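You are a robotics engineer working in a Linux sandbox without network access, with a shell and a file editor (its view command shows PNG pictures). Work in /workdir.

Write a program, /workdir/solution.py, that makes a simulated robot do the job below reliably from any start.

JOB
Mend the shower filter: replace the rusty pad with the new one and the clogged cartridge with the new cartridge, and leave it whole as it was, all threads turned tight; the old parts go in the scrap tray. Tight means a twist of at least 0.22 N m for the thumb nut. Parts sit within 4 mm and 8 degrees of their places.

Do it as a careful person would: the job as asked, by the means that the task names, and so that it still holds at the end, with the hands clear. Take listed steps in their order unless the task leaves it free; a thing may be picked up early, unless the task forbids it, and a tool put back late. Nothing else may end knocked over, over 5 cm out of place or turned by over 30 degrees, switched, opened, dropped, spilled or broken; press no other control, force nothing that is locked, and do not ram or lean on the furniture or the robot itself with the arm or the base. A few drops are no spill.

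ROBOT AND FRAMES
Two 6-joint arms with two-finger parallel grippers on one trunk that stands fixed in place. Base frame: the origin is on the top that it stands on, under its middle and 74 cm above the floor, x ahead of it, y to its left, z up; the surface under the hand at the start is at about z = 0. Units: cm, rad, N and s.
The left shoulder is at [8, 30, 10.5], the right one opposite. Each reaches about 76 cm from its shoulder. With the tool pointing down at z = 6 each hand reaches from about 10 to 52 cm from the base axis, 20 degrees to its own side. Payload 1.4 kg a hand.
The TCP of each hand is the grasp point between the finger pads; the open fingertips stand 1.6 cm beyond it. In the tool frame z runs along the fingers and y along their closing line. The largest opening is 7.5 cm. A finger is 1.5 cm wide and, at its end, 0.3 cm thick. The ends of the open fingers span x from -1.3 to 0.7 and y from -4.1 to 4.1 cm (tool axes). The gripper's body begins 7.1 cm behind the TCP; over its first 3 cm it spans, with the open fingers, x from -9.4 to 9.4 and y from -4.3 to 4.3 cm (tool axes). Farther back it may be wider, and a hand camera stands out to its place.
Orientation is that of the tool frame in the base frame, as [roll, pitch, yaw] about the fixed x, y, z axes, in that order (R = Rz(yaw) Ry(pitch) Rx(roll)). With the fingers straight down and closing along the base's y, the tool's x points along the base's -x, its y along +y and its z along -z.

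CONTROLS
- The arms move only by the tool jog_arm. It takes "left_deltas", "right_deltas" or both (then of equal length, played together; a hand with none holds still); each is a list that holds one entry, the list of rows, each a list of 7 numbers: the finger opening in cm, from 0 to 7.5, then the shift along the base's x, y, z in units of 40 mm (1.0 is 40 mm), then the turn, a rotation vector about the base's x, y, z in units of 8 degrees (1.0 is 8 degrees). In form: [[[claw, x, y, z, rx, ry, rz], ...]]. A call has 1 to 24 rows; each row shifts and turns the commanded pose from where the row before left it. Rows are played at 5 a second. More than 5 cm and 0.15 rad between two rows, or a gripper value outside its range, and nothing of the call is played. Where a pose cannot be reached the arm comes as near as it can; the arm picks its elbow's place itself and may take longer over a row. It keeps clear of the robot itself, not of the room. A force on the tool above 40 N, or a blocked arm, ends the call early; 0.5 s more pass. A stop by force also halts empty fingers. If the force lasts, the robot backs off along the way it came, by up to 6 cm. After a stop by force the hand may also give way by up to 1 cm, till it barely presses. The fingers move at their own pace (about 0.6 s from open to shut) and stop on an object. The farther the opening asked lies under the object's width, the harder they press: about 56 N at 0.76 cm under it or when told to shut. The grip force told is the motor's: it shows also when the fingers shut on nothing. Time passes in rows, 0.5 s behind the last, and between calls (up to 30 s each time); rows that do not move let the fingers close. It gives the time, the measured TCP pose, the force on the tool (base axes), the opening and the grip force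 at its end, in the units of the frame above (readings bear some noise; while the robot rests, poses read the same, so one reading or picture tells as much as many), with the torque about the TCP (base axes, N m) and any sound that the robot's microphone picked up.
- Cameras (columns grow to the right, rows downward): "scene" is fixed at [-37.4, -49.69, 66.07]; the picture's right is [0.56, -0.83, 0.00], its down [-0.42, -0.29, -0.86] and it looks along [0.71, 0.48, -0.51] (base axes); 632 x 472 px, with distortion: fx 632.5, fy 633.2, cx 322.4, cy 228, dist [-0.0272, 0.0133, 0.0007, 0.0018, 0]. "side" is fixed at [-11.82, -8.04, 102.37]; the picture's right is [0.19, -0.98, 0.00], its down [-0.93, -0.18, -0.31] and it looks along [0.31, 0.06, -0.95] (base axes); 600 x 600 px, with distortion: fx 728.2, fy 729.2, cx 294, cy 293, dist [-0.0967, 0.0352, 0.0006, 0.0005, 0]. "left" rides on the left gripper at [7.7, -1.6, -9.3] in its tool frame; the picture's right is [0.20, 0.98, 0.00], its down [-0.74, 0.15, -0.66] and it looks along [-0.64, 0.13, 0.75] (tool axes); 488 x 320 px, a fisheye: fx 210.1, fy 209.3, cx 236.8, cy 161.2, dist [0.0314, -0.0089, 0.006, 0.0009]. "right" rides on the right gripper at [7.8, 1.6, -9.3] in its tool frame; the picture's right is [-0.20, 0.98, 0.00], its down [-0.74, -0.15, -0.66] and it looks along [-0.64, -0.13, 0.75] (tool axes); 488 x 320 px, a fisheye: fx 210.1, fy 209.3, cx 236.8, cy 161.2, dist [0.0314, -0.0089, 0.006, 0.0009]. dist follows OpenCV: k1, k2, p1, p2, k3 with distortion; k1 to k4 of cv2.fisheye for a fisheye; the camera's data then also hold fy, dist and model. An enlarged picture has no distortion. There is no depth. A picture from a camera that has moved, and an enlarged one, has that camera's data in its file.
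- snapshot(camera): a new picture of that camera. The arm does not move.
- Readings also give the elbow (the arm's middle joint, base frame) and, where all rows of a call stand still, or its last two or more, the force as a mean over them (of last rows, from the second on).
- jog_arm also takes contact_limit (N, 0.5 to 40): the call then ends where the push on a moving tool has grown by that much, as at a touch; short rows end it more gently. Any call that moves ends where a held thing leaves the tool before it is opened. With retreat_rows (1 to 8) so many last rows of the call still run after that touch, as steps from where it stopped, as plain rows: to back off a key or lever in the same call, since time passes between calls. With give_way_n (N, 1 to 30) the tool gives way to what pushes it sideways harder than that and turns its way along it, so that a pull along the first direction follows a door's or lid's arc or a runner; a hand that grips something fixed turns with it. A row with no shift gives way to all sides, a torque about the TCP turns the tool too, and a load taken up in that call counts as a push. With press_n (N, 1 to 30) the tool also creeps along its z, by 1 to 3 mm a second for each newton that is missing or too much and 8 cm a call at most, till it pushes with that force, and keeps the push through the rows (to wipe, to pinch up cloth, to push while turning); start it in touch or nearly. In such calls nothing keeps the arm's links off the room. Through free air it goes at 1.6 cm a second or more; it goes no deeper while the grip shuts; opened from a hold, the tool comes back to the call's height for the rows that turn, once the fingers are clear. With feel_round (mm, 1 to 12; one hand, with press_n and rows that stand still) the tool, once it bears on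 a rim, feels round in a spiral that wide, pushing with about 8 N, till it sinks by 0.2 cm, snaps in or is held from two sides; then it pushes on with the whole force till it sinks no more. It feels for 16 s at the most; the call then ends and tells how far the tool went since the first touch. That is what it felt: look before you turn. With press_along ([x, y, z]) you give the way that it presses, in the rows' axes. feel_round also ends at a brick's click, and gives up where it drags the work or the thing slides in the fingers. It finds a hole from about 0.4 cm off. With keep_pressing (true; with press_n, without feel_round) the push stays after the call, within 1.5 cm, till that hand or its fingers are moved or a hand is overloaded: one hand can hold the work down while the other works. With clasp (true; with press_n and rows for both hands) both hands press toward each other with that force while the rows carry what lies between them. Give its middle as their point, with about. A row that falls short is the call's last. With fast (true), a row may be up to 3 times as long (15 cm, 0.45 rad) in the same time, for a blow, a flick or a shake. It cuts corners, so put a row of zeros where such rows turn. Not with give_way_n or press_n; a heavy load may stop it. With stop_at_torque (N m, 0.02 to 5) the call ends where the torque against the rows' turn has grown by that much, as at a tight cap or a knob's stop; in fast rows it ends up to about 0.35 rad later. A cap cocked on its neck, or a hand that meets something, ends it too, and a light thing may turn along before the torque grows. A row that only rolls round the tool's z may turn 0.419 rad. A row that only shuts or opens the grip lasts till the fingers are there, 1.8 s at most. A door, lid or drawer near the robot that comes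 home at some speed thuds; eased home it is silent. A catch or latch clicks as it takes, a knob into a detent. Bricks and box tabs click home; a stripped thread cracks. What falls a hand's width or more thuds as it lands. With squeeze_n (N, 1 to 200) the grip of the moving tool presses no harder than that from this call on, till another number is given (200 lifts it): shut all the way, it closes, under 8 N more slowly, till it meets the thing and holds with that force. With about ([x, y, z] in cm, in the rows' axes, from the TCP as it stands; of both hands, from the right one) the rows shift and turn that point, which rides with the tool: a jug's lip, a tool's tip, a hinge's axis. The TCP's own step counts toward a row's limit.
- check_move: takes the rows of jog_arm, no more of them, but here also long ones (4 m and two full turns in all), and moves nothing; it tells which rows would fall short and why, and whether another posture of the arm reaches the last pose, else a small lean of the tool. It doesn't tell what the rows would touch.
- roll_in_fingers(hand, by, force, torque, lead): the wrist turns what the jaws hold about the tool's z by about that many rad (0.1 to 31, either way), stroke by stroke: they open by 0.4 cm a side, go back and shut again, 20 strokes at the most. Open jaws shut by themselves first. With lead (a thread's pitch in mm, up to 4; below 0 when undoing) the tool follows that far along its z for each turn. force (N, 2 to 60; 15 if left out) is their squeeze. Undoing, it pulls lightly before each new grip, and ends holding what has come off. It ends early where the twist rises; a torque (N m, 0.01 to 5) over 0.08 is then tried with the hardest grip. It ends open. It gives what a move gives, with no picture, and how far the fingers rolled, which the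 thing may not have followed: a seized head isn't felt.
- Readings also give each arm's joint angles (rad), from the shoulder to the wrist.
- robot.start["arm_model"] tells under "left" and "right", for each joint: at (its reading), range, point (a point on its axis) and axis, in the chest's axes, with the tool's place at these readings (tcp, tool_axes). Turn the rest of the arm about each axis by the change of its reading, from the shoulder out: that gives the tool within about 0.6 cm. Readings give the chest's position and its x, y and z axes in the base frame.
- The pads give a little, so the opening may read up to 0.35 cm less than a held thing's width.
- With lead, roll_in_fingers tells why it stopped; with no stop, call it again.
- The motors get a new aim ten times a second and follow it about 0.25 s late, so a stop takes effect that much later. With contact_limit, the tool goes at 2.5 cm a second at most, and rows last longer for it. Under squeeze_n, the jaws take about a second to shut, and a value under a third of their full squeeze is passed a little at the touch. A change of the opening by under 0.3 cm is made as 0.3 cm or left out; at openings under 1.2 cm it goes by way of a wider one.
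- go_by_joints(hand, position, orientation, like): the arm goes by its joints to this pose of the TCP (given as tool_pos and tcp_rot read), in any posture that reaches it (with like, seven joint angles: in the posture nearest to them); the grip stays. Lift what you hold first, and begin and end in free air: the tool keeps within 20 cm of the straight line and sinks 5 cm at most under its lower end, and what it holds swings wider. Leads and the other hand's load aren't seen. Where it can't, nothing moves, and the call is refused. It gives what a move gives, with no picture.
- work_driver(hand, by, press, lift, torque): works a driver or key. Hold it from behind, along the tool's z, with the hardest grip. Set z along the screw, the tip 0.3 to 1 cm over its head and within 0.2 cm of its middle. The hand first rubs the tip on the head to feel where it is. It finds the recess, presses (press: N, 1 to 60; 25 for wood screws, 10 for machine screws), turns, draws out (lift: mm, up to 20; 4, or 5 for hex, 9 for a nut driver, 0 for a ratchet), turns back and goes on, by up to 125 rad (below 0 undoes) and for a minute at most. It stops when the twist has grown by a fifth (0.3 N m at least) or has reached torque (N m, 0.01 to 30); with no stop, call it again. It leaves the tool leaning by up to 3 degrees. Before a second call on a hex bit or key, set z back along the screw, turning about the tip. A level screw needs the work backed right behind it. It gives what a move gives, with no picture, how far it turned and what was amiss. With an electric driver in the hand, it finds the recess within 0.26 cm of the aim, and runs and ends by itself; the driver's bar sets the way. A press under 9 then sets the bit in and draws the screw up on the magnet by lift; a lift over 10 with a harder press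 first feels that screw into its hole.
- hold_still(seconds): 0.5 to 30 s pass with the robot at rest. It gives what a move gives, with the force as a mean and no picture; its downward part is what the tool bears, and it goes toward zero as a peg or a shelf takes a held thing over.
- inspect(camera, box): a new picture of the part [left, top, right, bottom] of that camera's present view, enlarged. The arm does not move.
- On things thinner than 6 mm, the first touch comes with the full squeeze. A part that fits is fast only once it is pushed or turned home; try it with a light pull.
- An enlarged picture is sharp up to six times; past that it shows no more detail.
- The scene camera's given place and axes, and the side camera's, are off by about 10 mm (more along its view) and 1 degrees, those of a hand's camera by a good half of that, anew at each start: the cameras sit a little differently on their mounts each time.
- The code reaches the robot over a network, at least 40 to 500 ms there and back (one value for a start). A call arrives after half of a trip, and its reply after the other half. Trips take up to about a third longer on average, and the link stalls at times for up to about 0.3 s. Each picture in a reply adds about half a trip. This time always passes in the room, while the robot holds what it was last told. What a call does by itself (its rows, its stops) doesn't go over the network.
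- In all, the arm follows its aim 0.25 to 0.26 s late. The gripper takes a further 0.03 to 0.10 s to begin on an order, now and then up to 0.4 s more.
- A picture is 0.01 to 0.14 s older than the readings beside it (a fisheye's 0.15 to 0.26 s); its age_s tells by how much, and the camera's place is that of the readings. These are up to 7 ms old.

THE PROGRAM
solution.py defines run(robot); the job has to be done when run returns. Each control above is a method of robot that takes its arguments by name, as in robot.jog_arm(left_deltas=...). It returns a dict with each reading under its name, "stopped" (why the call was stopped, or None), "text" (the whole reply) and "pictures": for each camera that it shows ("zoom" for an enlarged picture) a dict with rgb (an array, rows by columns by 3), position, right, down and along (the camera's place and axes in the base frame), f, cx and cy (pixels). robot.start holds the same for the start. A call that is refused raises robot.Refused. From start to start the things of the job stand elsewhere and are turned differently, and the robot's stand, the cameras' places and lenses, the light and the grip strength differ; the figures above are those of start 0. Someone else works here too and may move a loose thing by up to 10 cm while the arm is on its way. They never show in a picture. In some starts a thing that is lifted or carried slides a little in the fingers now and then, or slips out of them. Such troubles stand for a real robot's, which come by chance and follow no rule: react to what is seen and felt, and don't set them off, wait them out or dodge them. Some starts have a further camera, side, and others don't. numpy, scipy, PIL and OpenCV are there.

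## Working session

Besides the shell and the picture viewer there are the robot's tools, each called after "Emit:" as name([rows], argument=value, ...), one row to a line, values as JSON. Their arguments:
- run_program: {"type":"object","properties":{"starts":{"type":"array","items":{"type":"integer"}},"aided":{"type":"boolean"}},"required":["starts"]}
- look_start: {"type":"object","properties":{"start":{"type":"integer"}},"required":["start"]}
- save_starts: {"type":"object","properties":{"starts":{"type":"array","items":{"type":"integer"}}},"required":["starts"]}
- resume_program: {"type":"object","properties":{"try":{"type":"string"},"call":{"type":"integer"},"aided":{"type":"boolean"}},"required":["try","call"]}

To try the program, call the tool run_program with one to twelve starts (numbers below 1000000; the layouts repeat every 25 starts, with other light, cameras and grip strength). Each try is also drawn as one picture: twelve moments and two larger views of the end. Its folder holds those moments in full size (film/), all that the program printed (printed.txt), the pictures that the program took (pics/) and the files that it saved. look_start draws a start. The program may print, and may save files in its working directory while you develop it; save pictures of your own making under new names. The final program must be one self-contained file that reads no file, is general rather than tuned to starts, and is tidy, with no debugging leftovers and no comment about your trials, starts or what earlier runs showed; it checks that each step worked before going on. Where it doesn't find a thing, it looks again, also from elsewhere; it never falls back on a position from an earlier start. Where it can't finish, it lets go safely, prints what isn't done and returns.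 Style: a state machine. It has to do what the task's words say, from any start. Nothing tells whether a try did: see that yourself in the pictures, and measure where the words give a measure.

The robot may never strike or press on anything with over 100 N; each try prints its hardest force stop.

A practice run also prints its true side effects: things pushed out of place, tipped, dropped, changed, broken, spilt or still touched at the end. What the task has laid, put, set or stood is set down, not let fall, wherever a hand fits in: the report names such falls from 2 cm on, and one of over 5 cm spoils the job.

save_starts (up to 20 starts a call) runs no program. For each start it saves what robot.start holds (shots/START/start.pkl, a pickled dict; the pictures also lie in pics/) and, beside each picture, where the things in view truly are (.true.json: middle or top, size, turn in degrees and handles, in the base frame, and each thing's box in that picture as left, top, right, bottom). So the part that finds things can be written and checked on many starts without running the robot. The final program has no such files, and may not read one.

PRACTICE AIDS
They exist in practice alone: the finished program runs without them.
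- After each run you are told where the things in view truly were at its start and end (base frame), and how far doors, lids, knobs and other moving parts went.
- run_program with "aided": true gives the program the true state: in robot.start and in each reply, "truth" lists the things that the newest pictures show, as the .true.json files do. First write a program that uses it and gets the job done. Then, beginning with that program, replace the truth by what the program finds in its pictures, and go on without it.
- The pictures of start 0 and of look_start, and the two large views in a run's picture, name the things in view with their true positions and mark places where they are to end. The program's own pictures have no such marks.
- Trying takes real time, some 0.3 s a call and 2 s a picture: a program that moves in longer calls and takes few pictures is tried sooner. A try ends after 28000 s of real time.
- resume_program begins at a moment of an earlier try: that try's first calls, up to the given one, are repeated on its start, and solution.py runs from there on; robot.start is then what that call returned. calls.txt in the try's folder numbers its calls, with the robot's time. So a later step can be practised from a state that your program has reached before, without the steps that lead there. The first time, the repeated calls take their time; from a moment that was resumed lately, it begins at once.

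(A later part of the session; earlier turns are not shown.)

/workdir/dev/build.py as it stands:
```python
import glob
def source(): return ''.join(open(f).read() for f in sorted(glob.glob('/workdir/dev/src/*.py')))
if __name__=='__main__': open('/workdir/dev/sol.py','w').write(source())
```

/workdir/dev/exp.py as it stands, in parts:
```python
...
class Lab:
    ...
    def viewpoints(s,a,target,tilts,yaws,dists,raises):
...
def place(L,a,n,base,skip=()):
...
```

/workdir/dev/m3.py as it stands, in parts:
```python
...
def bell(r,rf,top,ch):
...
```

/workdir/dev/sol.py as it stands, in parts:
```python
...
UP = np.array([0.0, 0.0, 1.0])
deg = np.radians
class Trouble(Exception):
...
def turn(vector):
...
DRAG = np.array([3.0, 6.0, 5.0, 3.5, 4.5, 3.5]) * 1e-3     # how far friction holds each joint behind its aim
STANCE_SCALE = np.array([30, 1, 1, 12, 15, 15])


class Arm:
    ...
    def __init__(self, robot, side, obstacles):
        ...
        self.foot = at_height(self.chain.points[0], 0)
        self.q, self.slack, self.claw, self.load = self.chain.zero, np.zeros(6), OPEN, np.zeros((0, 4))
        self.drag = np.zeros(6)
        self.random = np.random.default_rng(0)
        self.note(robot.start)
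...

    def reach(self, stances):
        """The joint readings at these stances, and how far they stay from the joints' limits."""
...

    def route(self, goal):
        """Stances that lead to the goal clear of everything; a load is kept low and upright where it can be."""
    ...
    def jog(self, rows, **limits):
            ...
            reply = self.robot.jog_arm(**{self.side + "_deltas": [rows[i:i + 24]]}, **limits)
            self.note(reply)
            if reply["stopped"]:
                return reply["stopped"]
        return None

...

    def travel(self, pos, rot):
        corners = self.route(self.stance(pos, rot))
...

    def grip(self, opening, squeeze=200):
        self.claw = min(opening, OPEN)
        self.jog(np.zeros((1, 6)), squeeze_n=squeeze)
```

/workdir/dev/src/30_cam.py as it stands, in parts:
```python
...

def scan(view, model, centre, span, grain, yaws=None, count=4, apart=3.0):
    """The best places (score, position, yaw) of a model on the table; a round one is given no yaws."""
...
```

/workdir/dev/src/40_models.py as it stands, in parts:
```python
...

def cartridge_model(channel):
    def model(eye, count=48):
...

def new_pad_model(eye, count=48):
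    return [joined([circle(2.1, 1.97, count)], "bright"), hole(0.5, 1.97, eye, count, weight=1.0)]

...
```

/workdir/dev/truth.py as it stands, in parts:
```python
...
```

View /workdir/view/a.png

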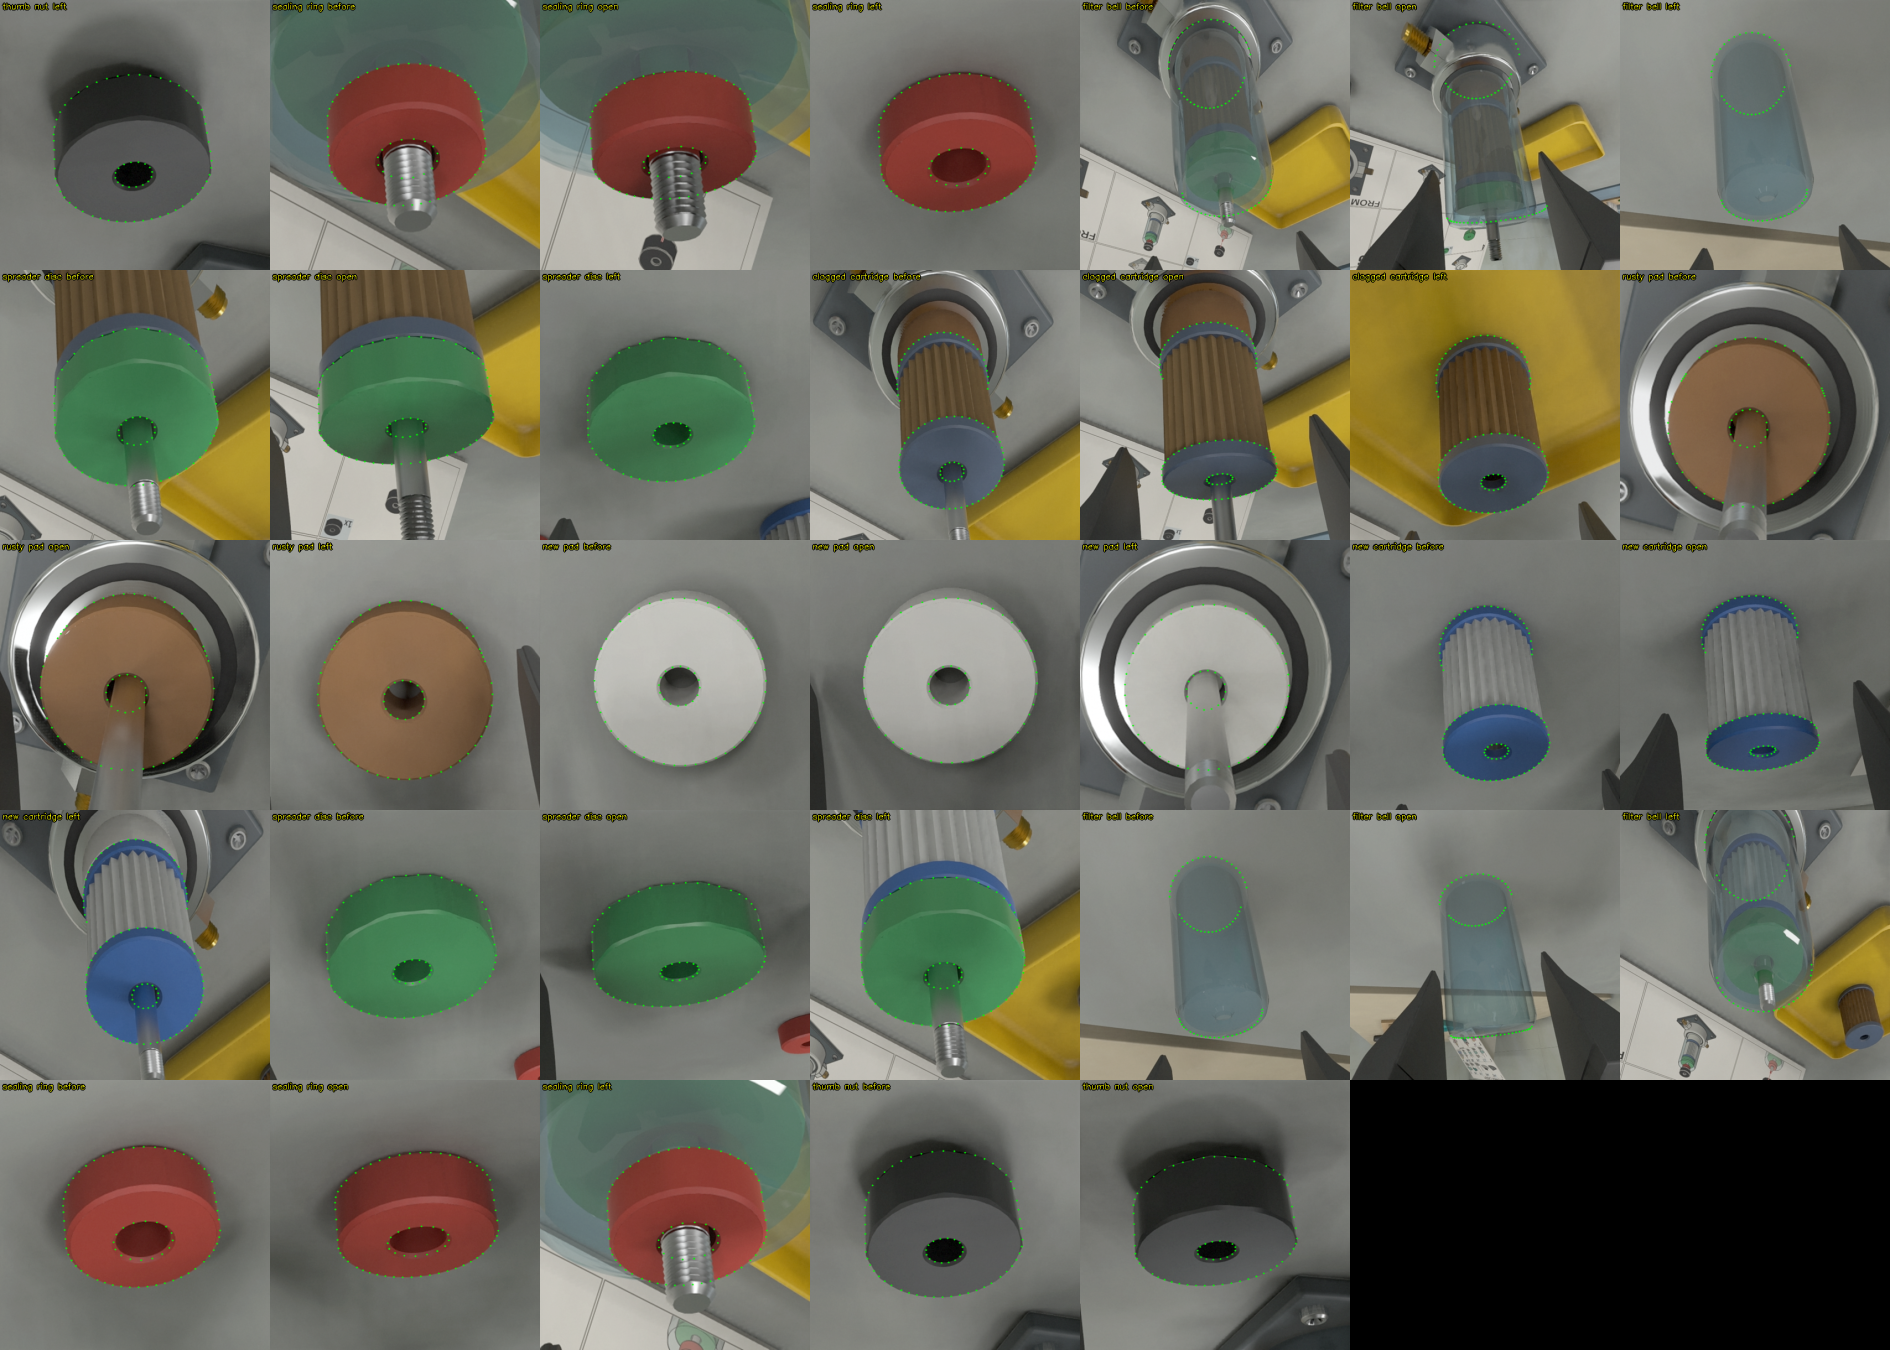

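```bash
cd /workdir/dev; python3 - <<'E'
p='src/40_models.py'; s=open(p).read()
s=s.replace('circle(2.1, 1.97, count)','circle(2.13, 1.97, count)')
open(p,'w').write(s)
p='src/30_cam.py'; s=open(p).read()
a=s.index('def scan('); 
s=s[:a]+'''def scan(view, model, centre, span, grain, yaws=None, count=3, apart=3.0):
    """The best places (score, position, yaw) of a model on the table; a round one is given no yaws."""
    axes = [np.arange(c - s, c + s + 1e-6, grain) for c, s in zip(centre[:2], np.broadcast_to(span, 2))]
    places = np.stack(np.meshgrid(*axes, [centre[2]]), -1).reshape(-1, 3)
    places = places[view.shows(view.project(places), -20 if yaws is None else -100)]
    if not len(places):
        return []
    if yaws is None:
        places = places[np.argsort(length(places - view.eye))]
        angles, scores = heading(view.eye - places), []
        for band in np.array_split(np.arange(len(places)), len(places) // 1500 + 1):
            sight = view.eye - places[band[len(band) // 2]]
            eye = about_z(-heading(sight)) @ sight
            scores.append(contrast(view, model, about_z(angles[band]), places[band], eye, grain))
        scores = np.concatenate(scores)
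    else:
        table = [contrast(view, model, np.broadcast_to(about_z(yaw), (len(places), 3, 3)), places,
                          about_z(-yaw) @ (view.eye - np.median(places, axis=0)), grain) for yaw in yaws]
        scores, angles = np.max(table, 0), np.array(yaws)[np.argmax(table, 0)]
    best = []
    for _ in range(count):
        i = scores.argmax()
        if scores[i] > 0.15:
            best.append((scores[i], places[i], angles[i]))
        scores = np.where(length(places - places[i]) < apart, -1, scores)
    return best


def in_pixels(view, pos, *sizes):
    return [max(3, round(size * view.f / length(pos - view.eye))) for size in sizes]


'''
open(p,'w').write(s)
p='src/60_arm.py'; s=open(p).read()
s=s.replace('''STANCE_SCALE = np.array([30, 1, 1, 12, 15, 15])
''','''STANCE_SCALE = np.array([30, 1, 1, 12, 15, 15])
NO_LOAD = np.zeros((0, 4))
''')
s=s.replace('''self.q, self.slack, self.claw, self.load = self.chain.zero, np.zeros(6), OPEN, np.zeros((0, 4))
        self.drag = np.zeros(6)
''','''self.inward = -np.sign(self.foot[1])
        self.q, self.slack, self.drag = self.chain.zero, np.zeros(6), np.zeros(6)
        self.claw, self.load, self.load_width = OPEN, NO_LOAD, 0.0
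''')
s=s.replace('''            self.note(reply)
            if reply["stopped"]:''','''            self.note(reply)
            if len(self.load) and self.width < self.load_width - 0.7:
                raise Slipped(f"the {self.side} hand has lost its load")
            if reply["stopped"]:''')
s=s.replace('''    def travel(self, pos, rot):''','''    def rise(self, height, **options):
        stopped = self.line(self.pose()[0] + height * UP, **options)
        if stopped:
            raise Trouble(f"the {self.side} arm was stopped: {stopped}")

    def swing(self, axis, yaw, rise=0.0, **options):
        """Goes round an upright axis to this yaw of the stance."""
        pos, rot = self.pose()
        shares = np.linspace(0, 1, 30)
        turns = about_z(shares * (heading(axis - self.foot) + yaw - self.yaw(axis)))
        return self.follow(axis + apply(turns, pos - axis) + np.outer(shares * rise, UP), turns @ rot, **options)

    def travel(self, pos, rot):''')
s=s.replace('''    def grip(self, opening, squeeze=200):
        self.claw = min(opening, OPEN)
''','''    def travel_to(self, stance):
        if length((self.stance(*self.pose()) - stance) * STANCE_SCALE) > 4:
            self.travel(*self.pose_at(np.array(stance)))

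    def grip(self, opening, squeeze=200):
        self.claw, self.load = min(opening, OPEN), NO_LOAD
''')
s=s.replace('''        turns = about_z(shares * (heading(axis - self.foot) + yaw - self.yaw(axis)))
''','''        turns = about_z(shares * (yaw - self.yaw_at(axis)))
''')
s=s.replace('''"""Goes round an upright axis to this yaw of the stance."""''','''"""Goes round an upright axis to this yaw."""''')
s=s.replace('''    def reach(self, stances):''','''    def yaw_at(self, point):
        """The tool's yaw, counted from the point's bearing."""
        return wrap(heading(self.pose()[1][:, 1]) - np.pi / 2 - heading(point - self.foot))

    def reach(self, stances):''')
s=s.replace('''    def route(self, goal):''','''    def viewpoints(self, target, tilts, distances):
        """Free stances from which the camera has the target in the clear part of its picture."""
        grid = np.meshgrid(deg(tilts), deg(np.arange(-110, 111, 22)), distances, deg([14, 24]))
        tilt, yaw, distance, offset = (values.reshape(-1, 1) for values in grid)
        eye, axes = self.calibration.mount()
        rot = tool_rot(heading(target - self.foot) + yaw[:, 0], tilt[:, 0])
        stances = self.stance(target - apply(rot, eye + distance * (np.cos(offset) * axes[2] - np.sin(offset) * axes[1])), rot)
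        gap, margin = self.clearance(stances, self.obstacles(self))
        return stances[(gap > 3) & (margin > 0.08) & (stances[:, 1] > 13) & (stances[:, 2] > 13)]

    def route(self, goal):''')
open(p,'w').write(s)
E
cat > src/65_bench.py <<'E'
# ---------------------------------------------------------------- the parts, and the bench that they stand on

TIP = 16.3                  # the height of the rod's end
TRAY_FLOOR = 0.4
PITCH = 0.125
YAWS = deg(np.arange(-135, 136, 15))
TABLE_MIDDLE, TABLE_SPAN = np.array([22.0, 0.0, 0.0]), (28, 54)
LOOKOUTS = [(0.6, 17, 22, 0, -0.31, 0), (1.25, 17, 22, 0, -0.31, 0), (-0.1, 17, 22, 0, -0.31, 0),
            (1.6, 19, 21, 0, -0.12, 0), (0.9, 20, 21, 0, -0.12, 0), (0.2, 20, 21, 0, -0.12, 0), (-0.6, 19, 21, 0, -0.2, 0)]
REST = (-0.7, 20, 24, 0, -0.4, 0)


@dataclass
class Hold:
    """A part's pose in the tool's frame."""
    rot: np.ndarray
    pos: np.ndarray

    def tool(self, arm, base, yaw):
        """The tool's pose that stands the part upright on base; the yaw is counted from the base's bearing."""
        rot = about_z(heading(base - arm.foot) + yaw) @ self.rot.T
        return base - apply(rot, self.pos), rot


@dataclass(eq=False)
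class Part:
    """A round part. Its base is the middle of its underside; its place is rod, table, tray, hand or unknown."""
    name: str
    model: object
    radius: float
    height: float
    seat: float             # the height of its base on the rod
    grip: float             # how far above its base the finger tips take it
    squeeze: float
    rod_tilts: tuple        # the tool's tilts, in degrees, that keep the gripper clear of the rod
    tilts: tuple
    place: str = "rod"
    base: np.ndarray = None
    soft: bool = False

    @property
    def opening(self):
        return 2 * self.radius + 1.7

    @property
    def size(self):
        return np.hypot(self.radius, self.height / 2)

    def hold(self, tilt):
        rot = tool_rot(0.0, deg(tilt)).T
        return Hold(rot, [-0.18 - 0.76 * deg(tilt), 0, 1.6] - self.grip * rot[:, 2])

    def hover(self, place):
        """How far above its grip the hand, full or empty, is clear of the place."""
        if place == "rod":
            return max(TIP + 1.3 - self.seat, self.height - self.grip + 1.6)
        return max(self.height - self.grip + 2.4, 4.6 if place == "tray" else 3.0)

    def balls(self, hold):
        """Balls in the tool's frame that fill the held part."""
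        radius = min(self.radius, self.height / 2)
        centres = np.vstack([circle(self.radius - radius, z, 8)[0] for z in np.linspace(radius, self.height - radius, 3)])
        centres = np.unique(centres.round(3), axis=0)
        return np.c_[centres @ hold.rot.T + hold.pos, np.full(len(centres), radius)]


def lean_of(rot):
    return np.arccos(min(1.0, rot[2, 2]))


def look_at(arm, part, base, span):
    """Where a part that stands upright within span of base truly is, or None."""
    view = arm.zoom(base + part.height / 2 * UP, 1.15 * part.size + span)
    start = slide(view, part.model, np.eye(3), base, span, frame=np.eye(3))
    fit = fit_edges(view, part.model, np.eye(3), start, [0.015, 0.015, 0.001, span, span, 0.3],
                    in_pixels(view, start, 0.3, 0.16, 0.09), (np.eye(3), base))
    good = fit.score > 0.55 and fit.count > 35 and lean_of(fit.rot) < deg(6) and abs(fit.pos[2] - base[2]) < 1.2
    return fit.pos if good else None


def look_in_fingers(arm, part, hold):
    """How the part now sits in the fingers, or None if the picture does not tell."""
    pos, rot = arm.pose()
    frame, base = rot @ hold.rot, pos + rot @ hold.pos
    view = arm.zoom(base + part.height / 2 * frame[:, 2], 1.2 * part.size + 0.8)
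    model = squashed(part.model, [1, (arm.width + 0.1) / (2 * part.radius), 1]) if part.soft else part.model
    both = np.kron(np.eye(2), frame)
    spread = both @ np.diag(np.array([0.03, 0.12, 0.001, 1.0, 0.12, 0.7]) ** 2) @ both.T
    pivot, fits = base + part.grip * frame[:, 2], []
    for angle, span in ((0, 0), (0, 1.2), (0.2, 1.2), (-0.2, 1.2), (0.4, 1.2), (-0.4, 1.2)):
        swing = turn(angle * frame[:, 1])
        start = pivot + swing @ (base - pivot)
        if span:
            start = slide(view, model, swing @ frame, start, span, frame=frame.T[[0, 2, 1]])
        fits.append(fit_edges(view, model, swing @ frame, start, spread, in_pixels(view, base, 0.3, 0.16, 0.09), (frame, base)))
        if fits[-1].score > 0.78:
            break
    fit = max(fits, key=lambda each: each.score)
    return Hold(rot.T @ fit.rot, rot.T @ (fit.pos - pos)) if fit.score > part.least_score else None


class Bench:
    """What is known of the things on the table, and the looks that find it out."""

    def __init__(self, robot):
        self.arms = [Arm(robot, side, self.obstacles) for side in ("left", "right")]
        self.site = self.tray = self.leaflet = None       # each (x, y, yaw)
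        self.site_spread = [4.0, 4.0, 0.15]
        steep, any_tilt = (-25, -35), (-25, -35, -10, 20)
        self.parts = [
            Part("thumb nut", nut_model, 1.8, 1.8, 15.1, 0.9, 45, steep, steep + (-10,)),
            Part("sealing ring", ring_model, 1.3, 0.9, 14.2, 0.34, 12, steep, steep + (-10,)),
            Part("filter bell", bell_model, 2.9, 10.2, 4.0, 5.5, 25, (-30, -38), (-30, -38, -15)),
            Part("spreader disc", disc_model, 2.25, 1.2, 12.0, 0.38, 20, steep, steep + (-10,)),
            Part("clogged cartridge", cartridge_model, 2.2, 6.0, 6.0, 3.8, 18, steep, steep + (-10,)),
            Part("rusty pad", rusty_pad_model, 2.15, 2.0, 4.0, 0.45, 10, (20,), any_tilt, soft=True),
            Part("new pad", new_pad_model, 2.15, 2.0, 4.0, 0.45, 10, (20,), any_tilt, "unknown", soft=True),
            Part("new cartridge", cartridge_model, 2.2, 6.0, 6.0, 3.8, 18, steep, steep + (-10,), "unknown")]

    # ---- what stands where

    def on_rod(self, z):
        return at_height(self.site, z)

    def filter_body(self):
        if self.site is None:
            return []
        return [box((-4.5, -6, 0), (4.5, 6, 4), self.site[2], self.on_rod(0)), Post(self.site, 0.5, TIP),
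                *[Post(self.site, part.radius, part.seat + part.height) for part in self.parts if part.place == "rod"]]

    def tray_body(self, hollow=False):
        if self.tray is None:
            return []
        return [box((7.0 if hollow else -7.5, -7.5, 0), (7.5, 7.5, 3), self.tray[2] + quarter * np.pi / 2, at_height(self.tray, 0))
                for quarter in range(4 if hollow else 1)]

    def furniture(self):
        leaflet = [] if self.leaflet is None else [leaflet_block(self.leaflet[2], at_height(self.leaflet, 0))]
        return [Post(np.zeros(3), 5.5, 80), *[Post(arm.foot, 5, 12) for arm in self.arms], *leaflet]

    def loose(self, but=None):
        return [Post(part.base, part.radius + 0.3, part.base[2] + part.height) for part in self.parts
                if part.place in ("table", "tray") and part is not but]

    def obstacles(self, arm):
        return [Block([(UP, 0 * UP)], np.eye(3), 0 * UP), *self.furniture(), *self.filter_body(), *self.tray_body(),
                *self.loose(), *[other.body() for other in self.arms if other is not arm]]

    def go(self, arm, stance):
        """Takes the arm to a stance whose bearing counts toward the robot's middle."""
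        arm.travel_to(np.array(stance) * [arm.inward, 1, 1, 1, 1, 1])

    def make_way(self, arm):
        for other in self.arms:
            if other is not arm:
                self.go(other, REST)

    # ---- calibration

    def recalibrate(self):
        site = np.zeros(3) if self.site is None else self.site
        site = calibrate([arm.calibration for arm in self.arms], site, self.site_spread)
        if self.site is not None:
            self.site = site

    def sight_fingers(self, arm):
        pos, rot = arm.pose()
        view, model = View(arm.zoom(pos + rot[:, 2], 5).lens, *arm.calibration.mount()), finger_model(OPEN)
        fit = fit_edges(view, model, np.eye(3), slide(view, model, np.eye(3), np.zeros(3), 1.6, 0.8), [0.01] * 3 + [0.7] * 3)
        if fit.score > 0.6:
            arm.calibration.add(None, None, view, fit, of_fingers=True)
            self.recalibrate()
        return fit.score > 0.6

    def sight_filter(self, arm, site=None):
        """Adds a sighting of the whole filter; the fewer the arm has, the farther it searches."""
        known = min(2, sum(not sighting.of_fingers for sighting in arm.calibration.sightings))
        site = self.site if site is None else site
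        view, foot = arm.zoom(at_height(site, 8), (15, 12, 11)[known]), at_height(site, 0)
        starts = [turn(k * deg(4) * axis) for axis in np.eye(3) for k in (-1, 1)] if known < 2 else []
        if self.site is None:
            starts += list(about_z(deg(np.arange(12, 180, 12))))
        best = None
        for start in [np.eye(3), *starts]:
            rot = start @ about_z(site[2])
            pos = slide(view, whole_filter_model, rot, foot, (8, 3, 1.5)[known], (4, 1.5, 0)[known])
            fit = fit_edges(view, whole_filter_model, rot, pos, [0.08] * 3 + [2] * 3, (14, 8, 4, 3))
            if best is None or fit.score > best.score:
                best = fit
            if best.score > 0.85:
                break
        if best.score < 0.72 or not min(best.shares) > 0.5:
            return False
        if self.site is None:
            self.site = at_height(best.pos + 8 * best.rot[:, 2], heading(best.rot[:, 0]))
        arm.calibration.add(arm.q, arm.slack, view, best)
        self.recalibrate()
        return True

    def find_filter(self):
        for stance in LOOKOUTS:
            for arm in self.arms:
                self.go(arm, stance)
                guesses = scan(arm.snapshot(), crown_model, TABLE_MIDDLE, (20, 30), 0.6)
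                if any(self.sight_filter(arm, base) for _, base, _ in guesses):
                    return
                self.go(arm, LOOKOUTS[0])
        raise Trouble("the filter is nowhere to be seen")

    def sight_from_afar(self, arm):
        """First sightings, from stances that are clear of whatever may stand on the table."""
        for shift, z, tilt in ((0, 23, -0.31), (0.5, 22, -0.2), (-0.6, 27, -0.4), (0.3, 26, -0.35), (-0.3, 21, -0.15)):
            bearing = heading(self.site - arm.foot) + shift * arm.inward
            eye = arm.pose_at(np.array([bearing, 9, z, 0, tilt, 0]))[0]
            arm.travel_to([bearing, 18, z, 1.3 * (heading(self.site - eye) - bearing), tilt, 0])
            if self.sight_filter(arm) and len(arm.calibration.sightings) > 3:
                return
        raise Trouble(f"the {arm.side} camera does not make out the filter")

    def sight_all_round(self, arm, count):
        """Further sightings, each from a posture as unlike the earlier ones as can be."""
        stances = arm.viewpoints(self.on_rod(8), [-35, -25, -12, 0, 20], [22, 26, 32, 40])
        postures = arm.reach(stances)[0]
        tried = [sighting.q for sighting in arm.calibration.sightings if not sighting.of_fingers]
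        for _ in range(count if len(stances) else 0):
            novelty = length((postures[:, None] - tried) * [2.5, 1, 1, 1, 1, 0.5]).min(1)
            best = np.argmax(novelty - 0.12 * length(postures - arm.q))
            tried.append(postures[best])
            arm.travel_to(stances[best])
            self.sight_filter(arm)

    # ---- finding things

    def find_square(self, view, model, centre, span, yaws, least):
        """The (x, y, yaw) of the tray or the leaflet in a picture, or None."""
        fits = []
        for _, pos, yaw in scan(view, model, centre, span, 1.2, yaws):
            fits.append(fit_edges(view, model, about_z(yaw), pos, [0.003, 0.003, 0.1, 1.5, 1.5, 0.1], in_pixels(view, pos, 2, 1, 0.6)))
        fits = [fit for fit in fits if fit.score * fit.count > least]
        if not fits:
            return None
        fit = max(fits, key=lambda each: each.score * each.count)
        return at_height(fit.pos, heading(fit.rot[:, 0]))

    def find_tray(self, view, centre=TABLE_MIDDLE, span=TABLE_SPAN):
        tray = self.find_square(view, tray_model, centre, span, deg(np.arange(-45, 45, 9)), 20)
        if tray is not None:
            self.tray = tray
        return tray is not None

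    def find_part(self, arm, view, part, centre=TABLE_MIDDLE, span=TABLE_SPAN):
        others = [*self.furniture(), *self.filter_body(), *self.loose(part)]
        for _, base, _ in scan(view, lambda eye: part.model(eye, 18), at_height(centre, 0), span, 0.45, count=5):
            if min(thing.distance(base + UP) for thing in others) > 0 and not self.behind_leaflet(base + UP, view.eye):
                base = look_at(arm, part, base, 1.2)
                if base is not None:
                    part.base, part.place = base, "table"
                    return True
        return False

    def behind_leaflet(self, point, eye):
        return self.leaflet is not None and leaflet_block(self.leaflet[2], at_height(self.leaflet, 0)).hides(point, eye)

    def missing(self):
        names = [name for name, pose in (("leaflet", self.leaflet), ("scrap tray", self.tray)) if pose is None]
        return names + [part.name for part in self.parts if part.place == "unknown"]

    def survey(self):
        """Looks over the table from one lookout after another, until nothing is missing."""
        for lookouts in (LOOKOUTS[:3], LOOKOUTS[3:]):
            for arm in self.arms[::-1]:
                self.make_way(arm)
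                for stance in lookouts:
                    self.go(arm, stance)
                    view = arm.snapshot()
                    if self.leaflet is None:
                        self.leaflet = self.find_square(view, leaflet_model, np.array([52, 0, 0]), (20, 32), deg(np.arange(-32, 33, 4)), 26)
                    if self.tray is None:
                        self.find_tray(view)
                    for part in self.parts:
                        if part.place == "unknown":
                            self.find_part(arm, view, part)
                    if not self.missing():
                        return
        raise Trouble("not to be seen: " + ", ".join(self.missing()))


E
python3 - <<'E'
p='/workdir/dev/src/40_models.py'; s=open(p).read()
a=s.index('def cartridge_model'); b=s.index('def new_pad_model')
s=s[:a]+'''def cartridge_model(eye, count=48):
    foot = joined(outline(puck(2.2, 0, 0.5), eye, count, 1), "blue")
    return [joined(outline(puck(2.2, 5.5, 6.0), eye, count, 1), "blue"), hole(0.5, 5.97, eye, count),
            foot.clear_of(eye, [(2.05, 0.5, 5.5), (2.25, 5.5, 6.0)])]


'''+s[b:]
open(p,'w').write(s)
p='/workdir/dev/src/65_bench.py'; s=open(p).read()
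s=s.replace("if fit.score > part.least_score else None","if fit.score > (0.72 if part.model is bell_model else 0.55) else None")
open(p,'w').write(s)
E
cat > src/70_plan.py <<'E'
# ---------------------------------------------------------------- which hand takes a part, how, and where to

@dataclass
class Move:
    part: Part
    arm: Arm
    hold: Hold
    goal: str
    target: np.ndarray


class Planner:
    def __init__(self, bench):
        self.bench, self.kept_free = bench, []

    def ease(self, arm, part, hold, bases, place):
        """How well the hand gets at the part on each base from each of YAWS; minus infinity where it cannot."""
        bench = self.bench
        things = [*bench.furniture(), *bench.loose(part), *bench.tray_body(hollow=place == "tray")]
        things += [] if place == "rod" else bench.filter_body()
        heights = np.multiply.outer([0, part.hover(place)], UP)[:, None, None]
        stances = arm.stance(*hold.tool(arm, bases[:, None] + heights, YAWS))
        gap, margin = (each.min(0) for each in arm.clearance(stances, things, arm.hand(part.opening, NO_LOAD)))
        ease = np.minimum(gap, 3.5) + 10 * np.minimum(margin, 0.2) - 0.3 * np.abs(YAWS)
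        return np.where((gap > 0.6) & (margin > 0.03), ease, -np.inf)

    def best_yaw(self, arm, part, hold, base, place):
        ease = self.ease(arm, part, hold, base[None], place)[0]
        if np.isinf(ease.max()):
            raise Trouble(f"the {arm.side} hand cannot get there with the {part.name}")
        return YAWS[ease.argmax()]

    def stroke(self, arm, nut, hold):
        """The widest range of yaws, up to a third of a turn, through which the hand can turn the nut, and its ease."""
        ease = self.ease(arm, nut, hold, self.bench.on_rod(nut.seat)[None], "rod")[0]
        ranges = [(ease[i:i + steps + 1].min() + 0.6 * (steps - 8), YAWS[i], YAWS[i + steps])
                  for steps in range(3, 9) for i in range(len(YAWS) - steps)]
        return max(ranges)

    def spots(self, part, place):
        """Where the part may be put in this place, and what each spot is worth."""
        bench = self.bench
        if place == "rod":
            return bench.on_rod(part.seat)[None], np.zeros(1)
        if place == "tray":
            offsets = np.mgrid[-3.2:3.3:1.6, -3.2:3.3:1.6, 0:1].reshape(3, -1).T
            spots = offsets @ about_z(bench.tray[2]).T + at_height(bench.tray, TRAY_FLOOR)
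            room = np.min([np.full(len(spots), 9.0)] + [thing.distance(spots) for thing in bench.loose(part)], 0) - part.radius
            first = not any(other.place == "tray" for other in bench.parts)
            return spots[room > 1], (0.5 * length(offsets) * (1 if first else -0.3))[room > 1]
        spots = np.mgrid[8:45:3.5, -42:43:3.5, 0:1].reshape(3, -1).T
        fixed = [*bench.furniture(), *bench.filter_body(), *bench.tray_body()]
        room = [thing.distance(spots + UP) - part.height / 2 for thing in fixed]
        room += [thing.distance(spots + UP) - max(part.height, thing.top) / 2 for thing in bench.loose(part) + self.kept_free]
        room = np.min(room, 0) - part.radius
        worth = 0.6 * np.minimum(room, 5.5) - 0.04 * length(spots - bench.on_rod(0))
        return spots[room > 1], worth[room > 1]

    def rate(self, part, bases, place, wanted):
        """The ease for each arm and tilt, as far as wanted, at each base."""
        table = np.full((2, len(part.tilts), len(bases)), -np.inf)
        for a, t in np.argwhere(wanted):
            arm, tilt = self.bench.arms[a], part.tilts[t]
            near = length(bases - arm.foot) < 60
            if place == "rod" and tilt not in part.rod_tilts or not near.any():
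                continue
            if place == "rod" and part.model is nut_model:
                table[a, t] = self.stroke(arm, part, part.hold(tilt))[0]
            else:
                table[a, t, near] = self.ease(arm, part, part.hold(tilt), bases[near], place).max(1)
        return table - 0.3 * np.arange(len(part.tilts))[:, None]

    def move(self, part, goal):
        """The move that takes the part to its goal or, where one grip cannot, to a spot where it is taken anew."""
        everything = np.ones((2, len(part.tilts)), bool)
        base = self.bench.on_rod(part.seat) if part.place == "rod" else part.base
        source = self.rate(part, base[None], part.place, everything)
        spots, worth = self.spots(part, goal)
        target = self.rate(part, spots, goal, np.isfinite(source[..., 0]) if goal == "table" else everything)
        options = source + target + worth
        if np.isinf(options.max(initial=-np.inf)) and goal != "table":
            target, goal = (target + worth).max(-1, keepdims=True, initial=-np.inf), "table"
            spots, worth = self.spots(part, goal)
            stage = self.rate(part, spots, goal, np.isfinite(np.maximum(source, target))[..., 0])
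            options = source + stage + (stage + target).max((0, 1)) + worth
        if np.isinf(options.max(initial=-np.inf)):
            return None
        a, t, spot = np.unravel_index(options.argmax(), options.shape)
        return Move(part, self.bench.arms[a], part.hold(part.tilts[t]), goal, spots[spot])


E
python3 build.py; cat > f1.py <<'E'
import sys,time
from sol import *
from truth import *
np.set_printoptions(precision=1,suppress=True,linewidth=200)
class R:
    def __init__(s,i): s.start=start(i)
def setup(i):
    T=truth(i); b=Bench(R(i)); c=lambda n: np.array(T[n]['centre'])*[1,1,0]
    b.site=c('filter bell'); b.tray=at_height(c('scrap tray'),deg(T['scrap tray']['yaw'])); b.leaflet=at_height(c('leaflet'),deg(T['leaflet']['yaw']+90))
    for p in b.parts[6:]: p.base,p.place=c(p.name),'table'
    return b
if __name__=='__main__':
  for i in eval(sys.argv[1]):
    b=setup(i); P=Planner(b); nut,ring,bell,disc,oc,op,npad,nc=b.parts; t0=time.time(); out=[]
    m=P.move(bell,'table'); P.kept_free=[Post(m.target,bell.radius,bell.height)] if m else []
    for part,goal in [(nut,'table'),(ring,'table'),(bell,'table'),(disc,'table'),(oc,'tray'),(op,'tray'),(npad,'rod'),(nc,'rod'),(disc,'rod'),(bell,'rod'),(ring,'rod'),(nut,'rod')]:
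        if part is bell: P.kept_free=[]
        for k in range(3):
            m=P.move(part,goal)
            if m is None: out.append('!!!'+part.name+'>'+goal); part.place=goal; part.base=np.array([90,90,0.]); break
            src=b.on_rod(part.seat) if part.place=='rod' else part.base
            e0=P.ease(m.arm,part,m.hold,src[None],part.place)[0]; e1=P.ease(m.arm,part,m.hold,m.target[None],m.goal)[0]
            tilt=round(np.degrees(m.arm.stance(*m.hold.tool(m.arm,src,0.))[4]))
            s='%s%s:%s%d(%.0f/%.1f,%.0f/%.1f)'%(part.name.split()[0][0],part.name.split()[1][:3],m.arm.side[0],tilt,np.degrees(YAWS[e0.argmax()]),e0.max(),np.degrees(YAWS[e1.argmax()]),e1.max())+('>%.0f,%.0f'%tuple(m.target[:2]) if m.goal=='table' else '')
            if part is nut and goal=='table': s+=str(np.degrees(P.stroke(m.arm,nut,m.hold)[1:]))
            out.append(s); part.base,part.place=m.target,m.goal
            if m.goal==goal: break
    print(i,b.site[:2],'%.0fs'%(time.time()-t0),' '.join(out),flush=True)
E
export OMP_NUM_THREADS=1 OPENBLAS_NUM_THREADS=1; (python3 f1.py "range(0,25,2)" > /tmp/a.txt &  python3 f1.py "range(1,25,2)" > /tmp/b.txt; wait); cat /tmp/a.txt /tmp/b.txt | sort -n
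```

```text
0 [23.5 -5. ] 5s tnut:r-25(0/5.5,-45/5.3)>22,-38[-45.  45.] srin:l-25(0/5.5,30/5.0)>12,10 fbel:r-30(0/5.5,0/5.5)>40,-42 sdis:l-25(0/5.5,0/5.5)>32,32 ccar:r-25(0/5.5,15/4.6) rpad:l20(120/3.4,0/5.5)>22,38 rpad:l-25(-60/5.2,-45/3.4) npad:r20(-135/3.8,120/3.6) ncar:r-25(0/5.5,0/5.5) sdis:l-25(0/5.5,0/5.5) fbel:r-30(0/5.5,0/5.5) srin:l-25(30/5.0,0/5.5) tnut:r-25(-45/5.3,0/5.5)
1 [ 28.5 -15. ] 5s tnut:r-25(0/5.5,0/5.5)>15,-7[-60.  60.] srin:r-25(0/5.5,-45/5.3)>15,-18 fbel:r-30(0/5.5,-30/5.3)>22,-42 sdis:r-25(0/5.5,-30/5.0)>36,0 ccar:r-25(0/5.4,45/4.4) rpad:r20(120/3.3,-90/5.0)>43,-42 rpad:r-25(45/5.3,30/3.4) npad:r20(-75/3.9,120/3.3) ncar:r-25(0/5.5,0/5.4) sdis:r-25(75/5.1,0/5.5) fbel:r-30(-30/5.3,0/5.5) srin:r-25(-45/5.3,0/5.5) tnut:r-25(0/5.5,0/5.5)
2 [28.5 10. ] 6s tnut:l-25(0/5.5,45/5.3)>15,10[-45.  45.] srin:l-25(0/5.5,0/5.5)>43,21 fbel:l-30(0/5.5,0/5.5)>29,-18 sdis:l-25(0/5.5,30/5.3)>43,35 ccar:l-25(0/5.5,-75/4.5) rpad:l20(120/3.6,105/3.0)>43,10 rpad:l-25(-45/5.2,-90/3.3) npad:l20(105/2.1,120/3.6) ncar:l-25(-15/5.3,0/5.5) sdis:l-25(30/5.3,0/5.5) fbel:l-30(0/5.5,0/5.5) srin:l-25(0/5.5,0/5.5) tnut:l-25(45/5.3,0/5.5)
3 [23.5 -5. ] 5s tnut:r-25(0/5.5,-30/5.3)>22,10[-45.  45.] srin:l-25(0/5.5,0/5.5)>32,10 fbel:r-30(0/5.5,0/5.5)>32,-35 sdis:l-25(0/5.5,30/5.3)>12,10 ccar:l-25(0/5.2,60/4.6) rpad:l20(120/3.4,90/5.0)>43,18 rpad:l-25(30/5.3,75/3.3) npad:r20(60/2.9,120/3.6) ncar:r-25(-30/5.3,0/5.5) sdis:l-25(30/5.3,0/5.5) fbel:r-30(0/5.5,0/5.5) srin:l-25(0/5.5,0/5.5) tnut:r-25(-30/5.3,0/5.5)
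4 [28.5 10. ] 6s tnut:l-25(0/5.5,0/5.5)>15,4[-45.  45.] srin:l-25(0/5.5,45/5.3)>15,14 fbel:l-30(0/5.5,15/5.0)>18,-14 sdis:r-25(0/5.3,0/5.5)>40,-4 ccar:l-25(0/5.5,-15/4.8) rpad:l20(120/3.5,30/5.3)>15,42 rpad:l-25(-60/5.2,-15/3.6) npad:l-25(-15/2.6,-60/5.2)>15,42 npad:l20(30/5.3,120/3.5) ncar:r-35(0/5.5,0/5.5) sdis:r-25(0/5.5,0/5.3) fbel:l-30(15/5.0,0/5.5) srin:l-25(45/5.3,0/5.5) tnut:l-25(0/5.5,0/5.5)
5 [ 28.5 -15. ] 5s tnut:r-25(0/5.5,0/5.5)>36,-32[-60.  60.] srin:r-25(0/5.5,-15/5.4)>40,4 fbel:r-30(0/5.5,-45/5.3)>12,-14 sdis:r-25(0/5.5,-60/5.2)>15,-42 ccar:r-25(0/5.5,-15/4.8) rpad:r20(-120/3.3,-75/5.1)>36,-42 rpad:r-25(-15/5.4,-15/3.7) npad:r20(-45/5.3,-120/3.3) ncar:r-25(-45/5.2,0/5.5) sdis:r-25(-60/5.2,0/5.5) fbel:r-30(-45/5.3,0/5.5) srin:r-25(-15/5.4,0/5.5) tnut:r-25(0/5.5,0/5.5)
6 [23.5 -5. ] 6s tnut:r-25(0/5.5,0/5.5)>29,-21[-45.  45.] srin:r-25(0/5.5,-45/5.2)>12,-14 fbel:l-30(0/5.5,0/5.5)>32,35 sdis:r-25(0/5.5,-45/5.3)>18,-21 ccar:r-25(0/5.5,0/4.8) rpad:r20(120/3.6,-30/5.3)>18,-38 rpad:r-25(-45/5.3,0/3.6) npad:r20(-105/2.2,120/3.6) ncar:r-25(0/5.5,0/5.5) sdis:r-25(-45/5.3,0/5.5) fbel:l-30(0/5.5,0/5.5) srin:r-25(-45/5.2,0/5.5) tnut:r-25(0/5.5,0/5.5)
7 [ 28.5 -15. ] 4s tnut:r-25(0/5.5,-45/5.3)>22,-32[-60.  60.] srin:r-25(0/5.5,15/5.1)>36,-28 fbel:r-30(0/5.5,-45/5.3)>12,-14 sdis:r-25(0/5.5,60/5.2)>18,-42 ccar:r-25(0/5.5,45/4.6) rpad:r20(-120/3.3,-75/5.1)>40,-42 rpad:r-25(-15/5.4,45/3.5) npad:r20(-45/5.2,-120/3.3) ncar:l-35(-30/5.2,0/5.5) sdis:r-25(60/5.2,0/5.5) fbel:r-30(-45/5.3,0/5.5) srin:r-25(15/5.1,0/5.5) tnut:r-25(-45/5.3,0/5.5)
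8 [28.5 10. ] 6s tnut:l-25(0/5.5,45/5.3)>15,14[-45.  45.] srin:l-25(0/5.5,15/5.2)>40,24 fbel:l-30(0/5.5,0/5.5)>22,-14 sdis:r-25(0/5.3,0/4.9)>18,24 ccar:l-25(0/5.5,45/4.5) rpad:l20(120/3.6,105/3.5)>40,4 rpad:l-25(60/3.9,45/3.3) npad:l20(120/3.2,120/3.6) ncar:r-35(-15/5.4,0/5.5) sdis:r-25(0/4.9,0/5.3) fbel:l-30(0/5.5,0/5.5) srin:l-25(15/5.2,0/5.5) tnut:l-25(45/5.3,0/5.5)
9 [23.5  5. ] 5s tnut:r-35(0/5.5,-45/5.3)>26,21[-60.  60.] srin:l-25(0/5.5,45/5.2)>12,14 fbel:r-30(0/5.5,-15/5.4)>26,-42 sdis:r-25(0/5.5,-30/5.3)>12,-10 ccar:l-25(0/5.5,-15/4.6) rpad:l20(120/3.6,30/3.4)>15,42 rpad:l-25(-60/5.0,-15/3.7) npad:r20(-60/5.2,-120/3.4) ncar:l-25(0/5.5,0/5.5) sdis:r-25(-30/5.3,0/5.5) fbel:r-30(-15/5.4,0/5.5) srin:l-25(45/5.2,0/5.5) tnut:r-35(-45/5.3,0/5.5)
10 [18.5  0. ] 4s tnut:r-25(0/5.5,-45/5.3)>22,18[-15.  45.] srin:r-25(0/5.5,-45/5.3)>8,-14 fbel:l-30(0/5.5,0/5.5)>43,24 sdis:r-25(0/5.5,-60/5.2)>15,-42 ccar:l-25(0/5.5,60/4.6) rpad:l20(120/3.6,-75/4.3)>40,42 rpad:l-25(-60/5.2,75/3.4) npad:r20(-75/4.7,-120/3.6) ncar:l-25(0/5.5,0/5.5) sdis:r-25(-60/5.2,0/5.5) fbel:l-30(0/5.5,0/5.5) srin:r-25(-45/5.3,0/5.5) tnut:r-25(-45/5.3,0/5.5)
11 [ 28.5 -10. ] 6s tnut:r-35(0/5.5,0/5.5)>15,-4[-60.  60.] srin:l-25(0/5.4,-15/5.4)>43,-7 fbel:r-30(0/5.5,-15/5.4)>29,-35 sdis:r-25(0/5.5,60/5.2)>36,7 ccar:r-25(0/5.5,15/4.7) rpad:r20(120/3.5,-30/5.3)>15,-42 rpad:r-25(60/5.2,15/3.7) npad:r20(-75/5.1,120/3.5) ncar:r-25(-45/5.3,0/5.5) sdis:r-25(60/5.2,0/5.5) fbel:r-30(-15/5.4,0/5.5) srin:l-25(-15/5.4,0/5.4) tnut:r-35(0/5.5,0/5.5)
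12 [23.5 10. ] 5s tnut:r-35(0/5.5,15/5.4)>40,0[-45.  45.] srin:r-25(0/5.5,30/5.2)>36,10 fbel:l-38(0/5.5,0/5.5)>40,-18 sdis:r-25(0/5.5,-45/5.3)>8,-14 ccar:l-25(0/5.4,-15/4.8) rpad:l20(120/3.3,60/3.6)>40,42 rpad:l-25(30/4.1,-45/2.5) npad:l20(-15/2.8,120/3.3) ncar:l-25(0/5.5,0/5.4) sdis:r-25(-45/5.3,0/5.5) fbel:l-38(0/5.5,0/5.5) srin:r-25(30/5.2,0/5.5) tnut:r-35(0/5.5,0/5.5)
13 [18.5 10. ] 3s tnut:l-25(0/5.5,30/5.3)>22,-10[-15.  30.] srin:r-25(0/5.5,15/5.0)>15,-4 fbel:r-30(0/5.3,0/5.5)>32,-35 sdis:l-25(0/5.5,0/5.5)>22,-21 ccar:l-25(0/5.1,15/4.8) rpad:l20(135/3.3,30/5.0)>15,42 rpad:l-25(-75/5.1,15/3.7) npad:l20(120/1.3,135/3.3) ncar:l-25(30/4.8,0/5.1) sdis:l-25(0/5.5,0/5.5) fbel:r-30(0/5.5,0/5.3) srin:r-25(15/5.4,0/5.5) tnut:l-25(30/5.3,0/5.5)
14 [23.5 -5. ] 5s tnut:r-25(0/5.5,-45/5.3)>29,10[-45.  45.] srin:l-25(0/5.5,0/5.4)>36,0 fbel:l-30(0/5.5,45/5.3)>12,14 sdis:r-25(0/5.5,-45/5.3)>8,-14 ccar:l-25(0/5.2,30/4.5) rpad:l20(120/3.4,30/5.3)>15,42 rpad:l-25(-60/5.0,15/3.5) npad:r20(-30/5.3,120/3.6) ncar:r-25(0/5.5,0/5.5) sdis:r-25(-45/5.3,0/5.5) fbel:l-30(45/5.3,0/5.5) srin:l-25(0/5.4,0/5.5) tnut:r-25(-45/5.3,0/5.5)
15 [ 28.5 -15. ] 5s tnut:r-25(0/5.5,0/5.5)>26,0[-60.  60.] srin:r-25(0/5.5,0/5.5)>15,4 fbel:r-30(0/5.5,-45/5.3)>12,-14 sdis:r-25(0/5.5,-30/5.2)>36,0 ccar:r-25(0/5.5,0/4.7) rpad:r20(-120/3.3,-30/5.3)>18,-38 rpad:r-25(-45/5.3,0/3.7) npad:r20(0/5.3,-120/3.3) ncar:r-25(0/5.5,0/5.5) sdis:r-25(-30/5.2,0/5.5) fbel:r-30(-45/5.3,0/5.5) srin:r-25(0/5.5,0/5.5) tnut:r-25(0/5.5,0/5.5)
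16 [23.5  0. ] 6s tnut:r-25(0/5.5,30/5.3)>40,10[-45.  45.] srin:r-25(0/5.5,45/5.2)>15,-14 fbel:r-30(0/5.5,-30/5.3)>26,-32 sdis:l-25(0/5.5,-45/5.2)>43,24 ccar:r-25(0/5.5,0/4.6) rpad:l20(120/3.6,45/5.3)>29,38 rpad:l-25(-30/5.3,75/3.2) npad:r20(105/5.0,120/3.6) ncar:r-25(0/5.5,0/5.5) sdis:l-25(-45/5.2,0/5.5) fbel:r-30(-30/5.3,0/5.5) srin:r-25(45/5.2,0/5.5) tnut:r-25(30/5.3,0/5.5)
17 [18.5 10. ] 3s tnut:l-25(0/5.5,-60/5.2)>15,42[-15.  30.] srin:r-25(0/5.5,0/5.5)>36,-28 fbel:l-30(0/5.3,15/5.4)>22,-21 sdis:r-25(0/5.5,0/5.5)>29,-38 ccar:l-25(0/5.1,-30/4.8) rpad:l20(135/3.3,90/2.2)>18,24 rpad:l-25(60/3.9,-45/3.4) npad:l20(75/2.3,135/3.3) ncar:r-35(-15/5.2,0/5.5) sdis:r-25(0/5.5,0/5.5) fbel:l-30(15/5.4,0/5.3) srin:r-25(0/5.5,0/5.5) tnut:l-25(-60/5.2,0/5.5)
18 [23.5 -5. ] 5s tnut:r-25(0/5.5,-45/5.3)>8,-14[-45.  45.] srin:l-25(0/5.5,30/5.0)>12,10 fbel:l-30(0/5.5,0/5.5)>43,32 sdis:r-25(0/5.5,0/5.5)>43,-38 ccar:l-25(0/5.2,-45/4.6) rpad:l20(120/3.4,30/5.3)>18,38 rpad:l-25(-60/5.2,-60/3.5) npad:r20(-45/5.3,120/3.6) ncar:r-25(-30/5.3,0/5.5) sdis:r-25(0/5.5,0/5.5) fbel:l-30(0/5.5,0/5.5) srin:l-25(30/5.0,0/5.5) tnut:r-25(-45/5.3,0/5.5)
19 [23.5 -5. ] 5s tnut:r-25(0/5.5,-45/5.3)>8,-14[-45.  45.] srin:l-25(0/5.5,30/5.3)>12,10 fbel:r-30(0/5.5,0/5.5)>36,-32 sdis:l-25(0/5.5,0/5.5)>29,38 ccar:r-25(0/5.5,30/4.3) rpad:l20(120/3.4,15/5.4)>18,42 rpad:l-25(-60/5.2,-60/3.1) npad:r20(-105/5.0,-120/3.6) ncar:r-25(-45/5.3,0/5.5) sdis:l-25(0/5.5,0/5.5) fbel:r-30(0/5.5,0/5.5) srin:l-25(30/5.3,0/5.5) tnut:r-25(-45/5.3,0/5.5)
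20 [18.5 -5. ] 5s tnut:r-25(0/5.5,75/5.1)>15,14[-30.  45.] srin:r-25(0/5.5,30/5.3)>26,-42 fbel:l-30(0/5.5,0/5.5)>29,42 sdis:r-25(0/5.5,60/5.2)>15,-42 ccar:l-25(0/5.4,15/4.8) rpad:l20(120/3.5,75/4.8)>43,35 rpad:l-25(-90/5.0,15/3.6) npad:r-25(0/5.5,-45/5.1)>8,-14 npad:r20(120/4.7,-120/3.4) ncar:r-25(-45/5.3,0/5.5) sdis:r-25(-60/5.2,0/5.5) fbel:l-30(0/5.5,0/5.5) srin:r-25(-15/5.4,0/5.5) tnut:r-25(75/5.1,0/5.5)
21 [23.5  0. ] 5s tnut:r-25(0/5.5,-15/5.4)>18,14[-45.  45.] srin:r-25(0/5.5,-30/5.3)>12,-10 fbel:r-30(0/5.5,0/5.5)>32,-38 sdis:l-25(0/5.5,45/5.3)>22,32 ccar:l-25(0/5.5,-15/4.7) rpad:l20(120/3.6,45/5.3)>26,42 rpad:l-25(15/5.4,-15/3.7) npad:r20(-30/5.3,120/3.6) ncar:r-25(45/4.6,0/5.5) sdis:l-25(45/5.3,0/5.5) fbel:r-30(0/5.5,0/5.5) srin:r-25(-30/5.3,0/5.5) tnut:r-25(-15/5.4,0/5.5)
22 [ 28.5 -15. ] 4s tnut:r-25(0/5.5,0/5.5)>26,0[-60.  60.] srin:r-25(0/5.5,-30/5.3)>26,-32 fbel:r-30(0/5.5,-45/5.3)>12,-14 sdis:r-25(0/5.5,0/5.5)>40,10 ccar:r-25(0/5.4,30/4.4) rpad:r20(-120/3.3,-30/5.3)>15,-42 rpad:r-25(-60/5.2,15/3.5) npad:r20(-90/4.2,-120/3.3) ncar:r-25(0/5.5,0/5.4) sdis:r-25(0/5.5,0/5.5) fbel:r-30(-45/5.3,0/5.5) srin:r-25(-30/5.3,0/5.5) tnut:r-25(0/5.5,0/5.5)
23 [23.5 10. ] 7s tnut:l-25(0/5.5,15/5.4)>29,24[-30.  45.] srin:r-25(0/5.5,-15/5.4)>36,4 fbel:r-38(0/5.5,-30/5.3)>15,-10 sdis:r-25(0/5.5,0/5.5)>40,-24 ccar:l-25(0/5.4,15/4.8) rpad:l20(120/3.3,-15/3.6)>12,14 rpad:l-25(75/4.8,30/3.1) npad:r-25(15/5.4,0/4.5)>18,24 npad:l20(30/2.7,120/3.3) ncar:l-25(0/5.5,0/5.4) sdis:r-25(0/5.5,0/5.5) fbel:r-38(-30/5.3,0/5.5) srin:r-25(-15/5.4,0/5.5) tnut:l-25(15/5.4,0/5.5)
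24 [23.5  0. ] 6s tnut:r-25(0/5.5,45/5.1)>15,-14[-45.  45.] srin:r-25(0/5.5,45/5.0)>36,14 fbel:r-30(0/5.5,0/5.5)>43,-24 sdis:r-25(0/5.5,0/5.5)>29,-38 ccar:r-25(0/5.5,0/4.3) rpad:l20(120/3.6,45/5.3)>29,38 rpad:l-25(-30/5.3,90/3.1) npad:r20(120/4.9,-120/3.6) ncar:r-25(-30/5.3,0/5.5) sdis:r-25(0/5.5,0/5.5) fbel:r-30(0/5.5,0/5.5) srin:r-25(45/5.0,0/5.5) tnut:r-25(45/5.1,0/5.5)
```

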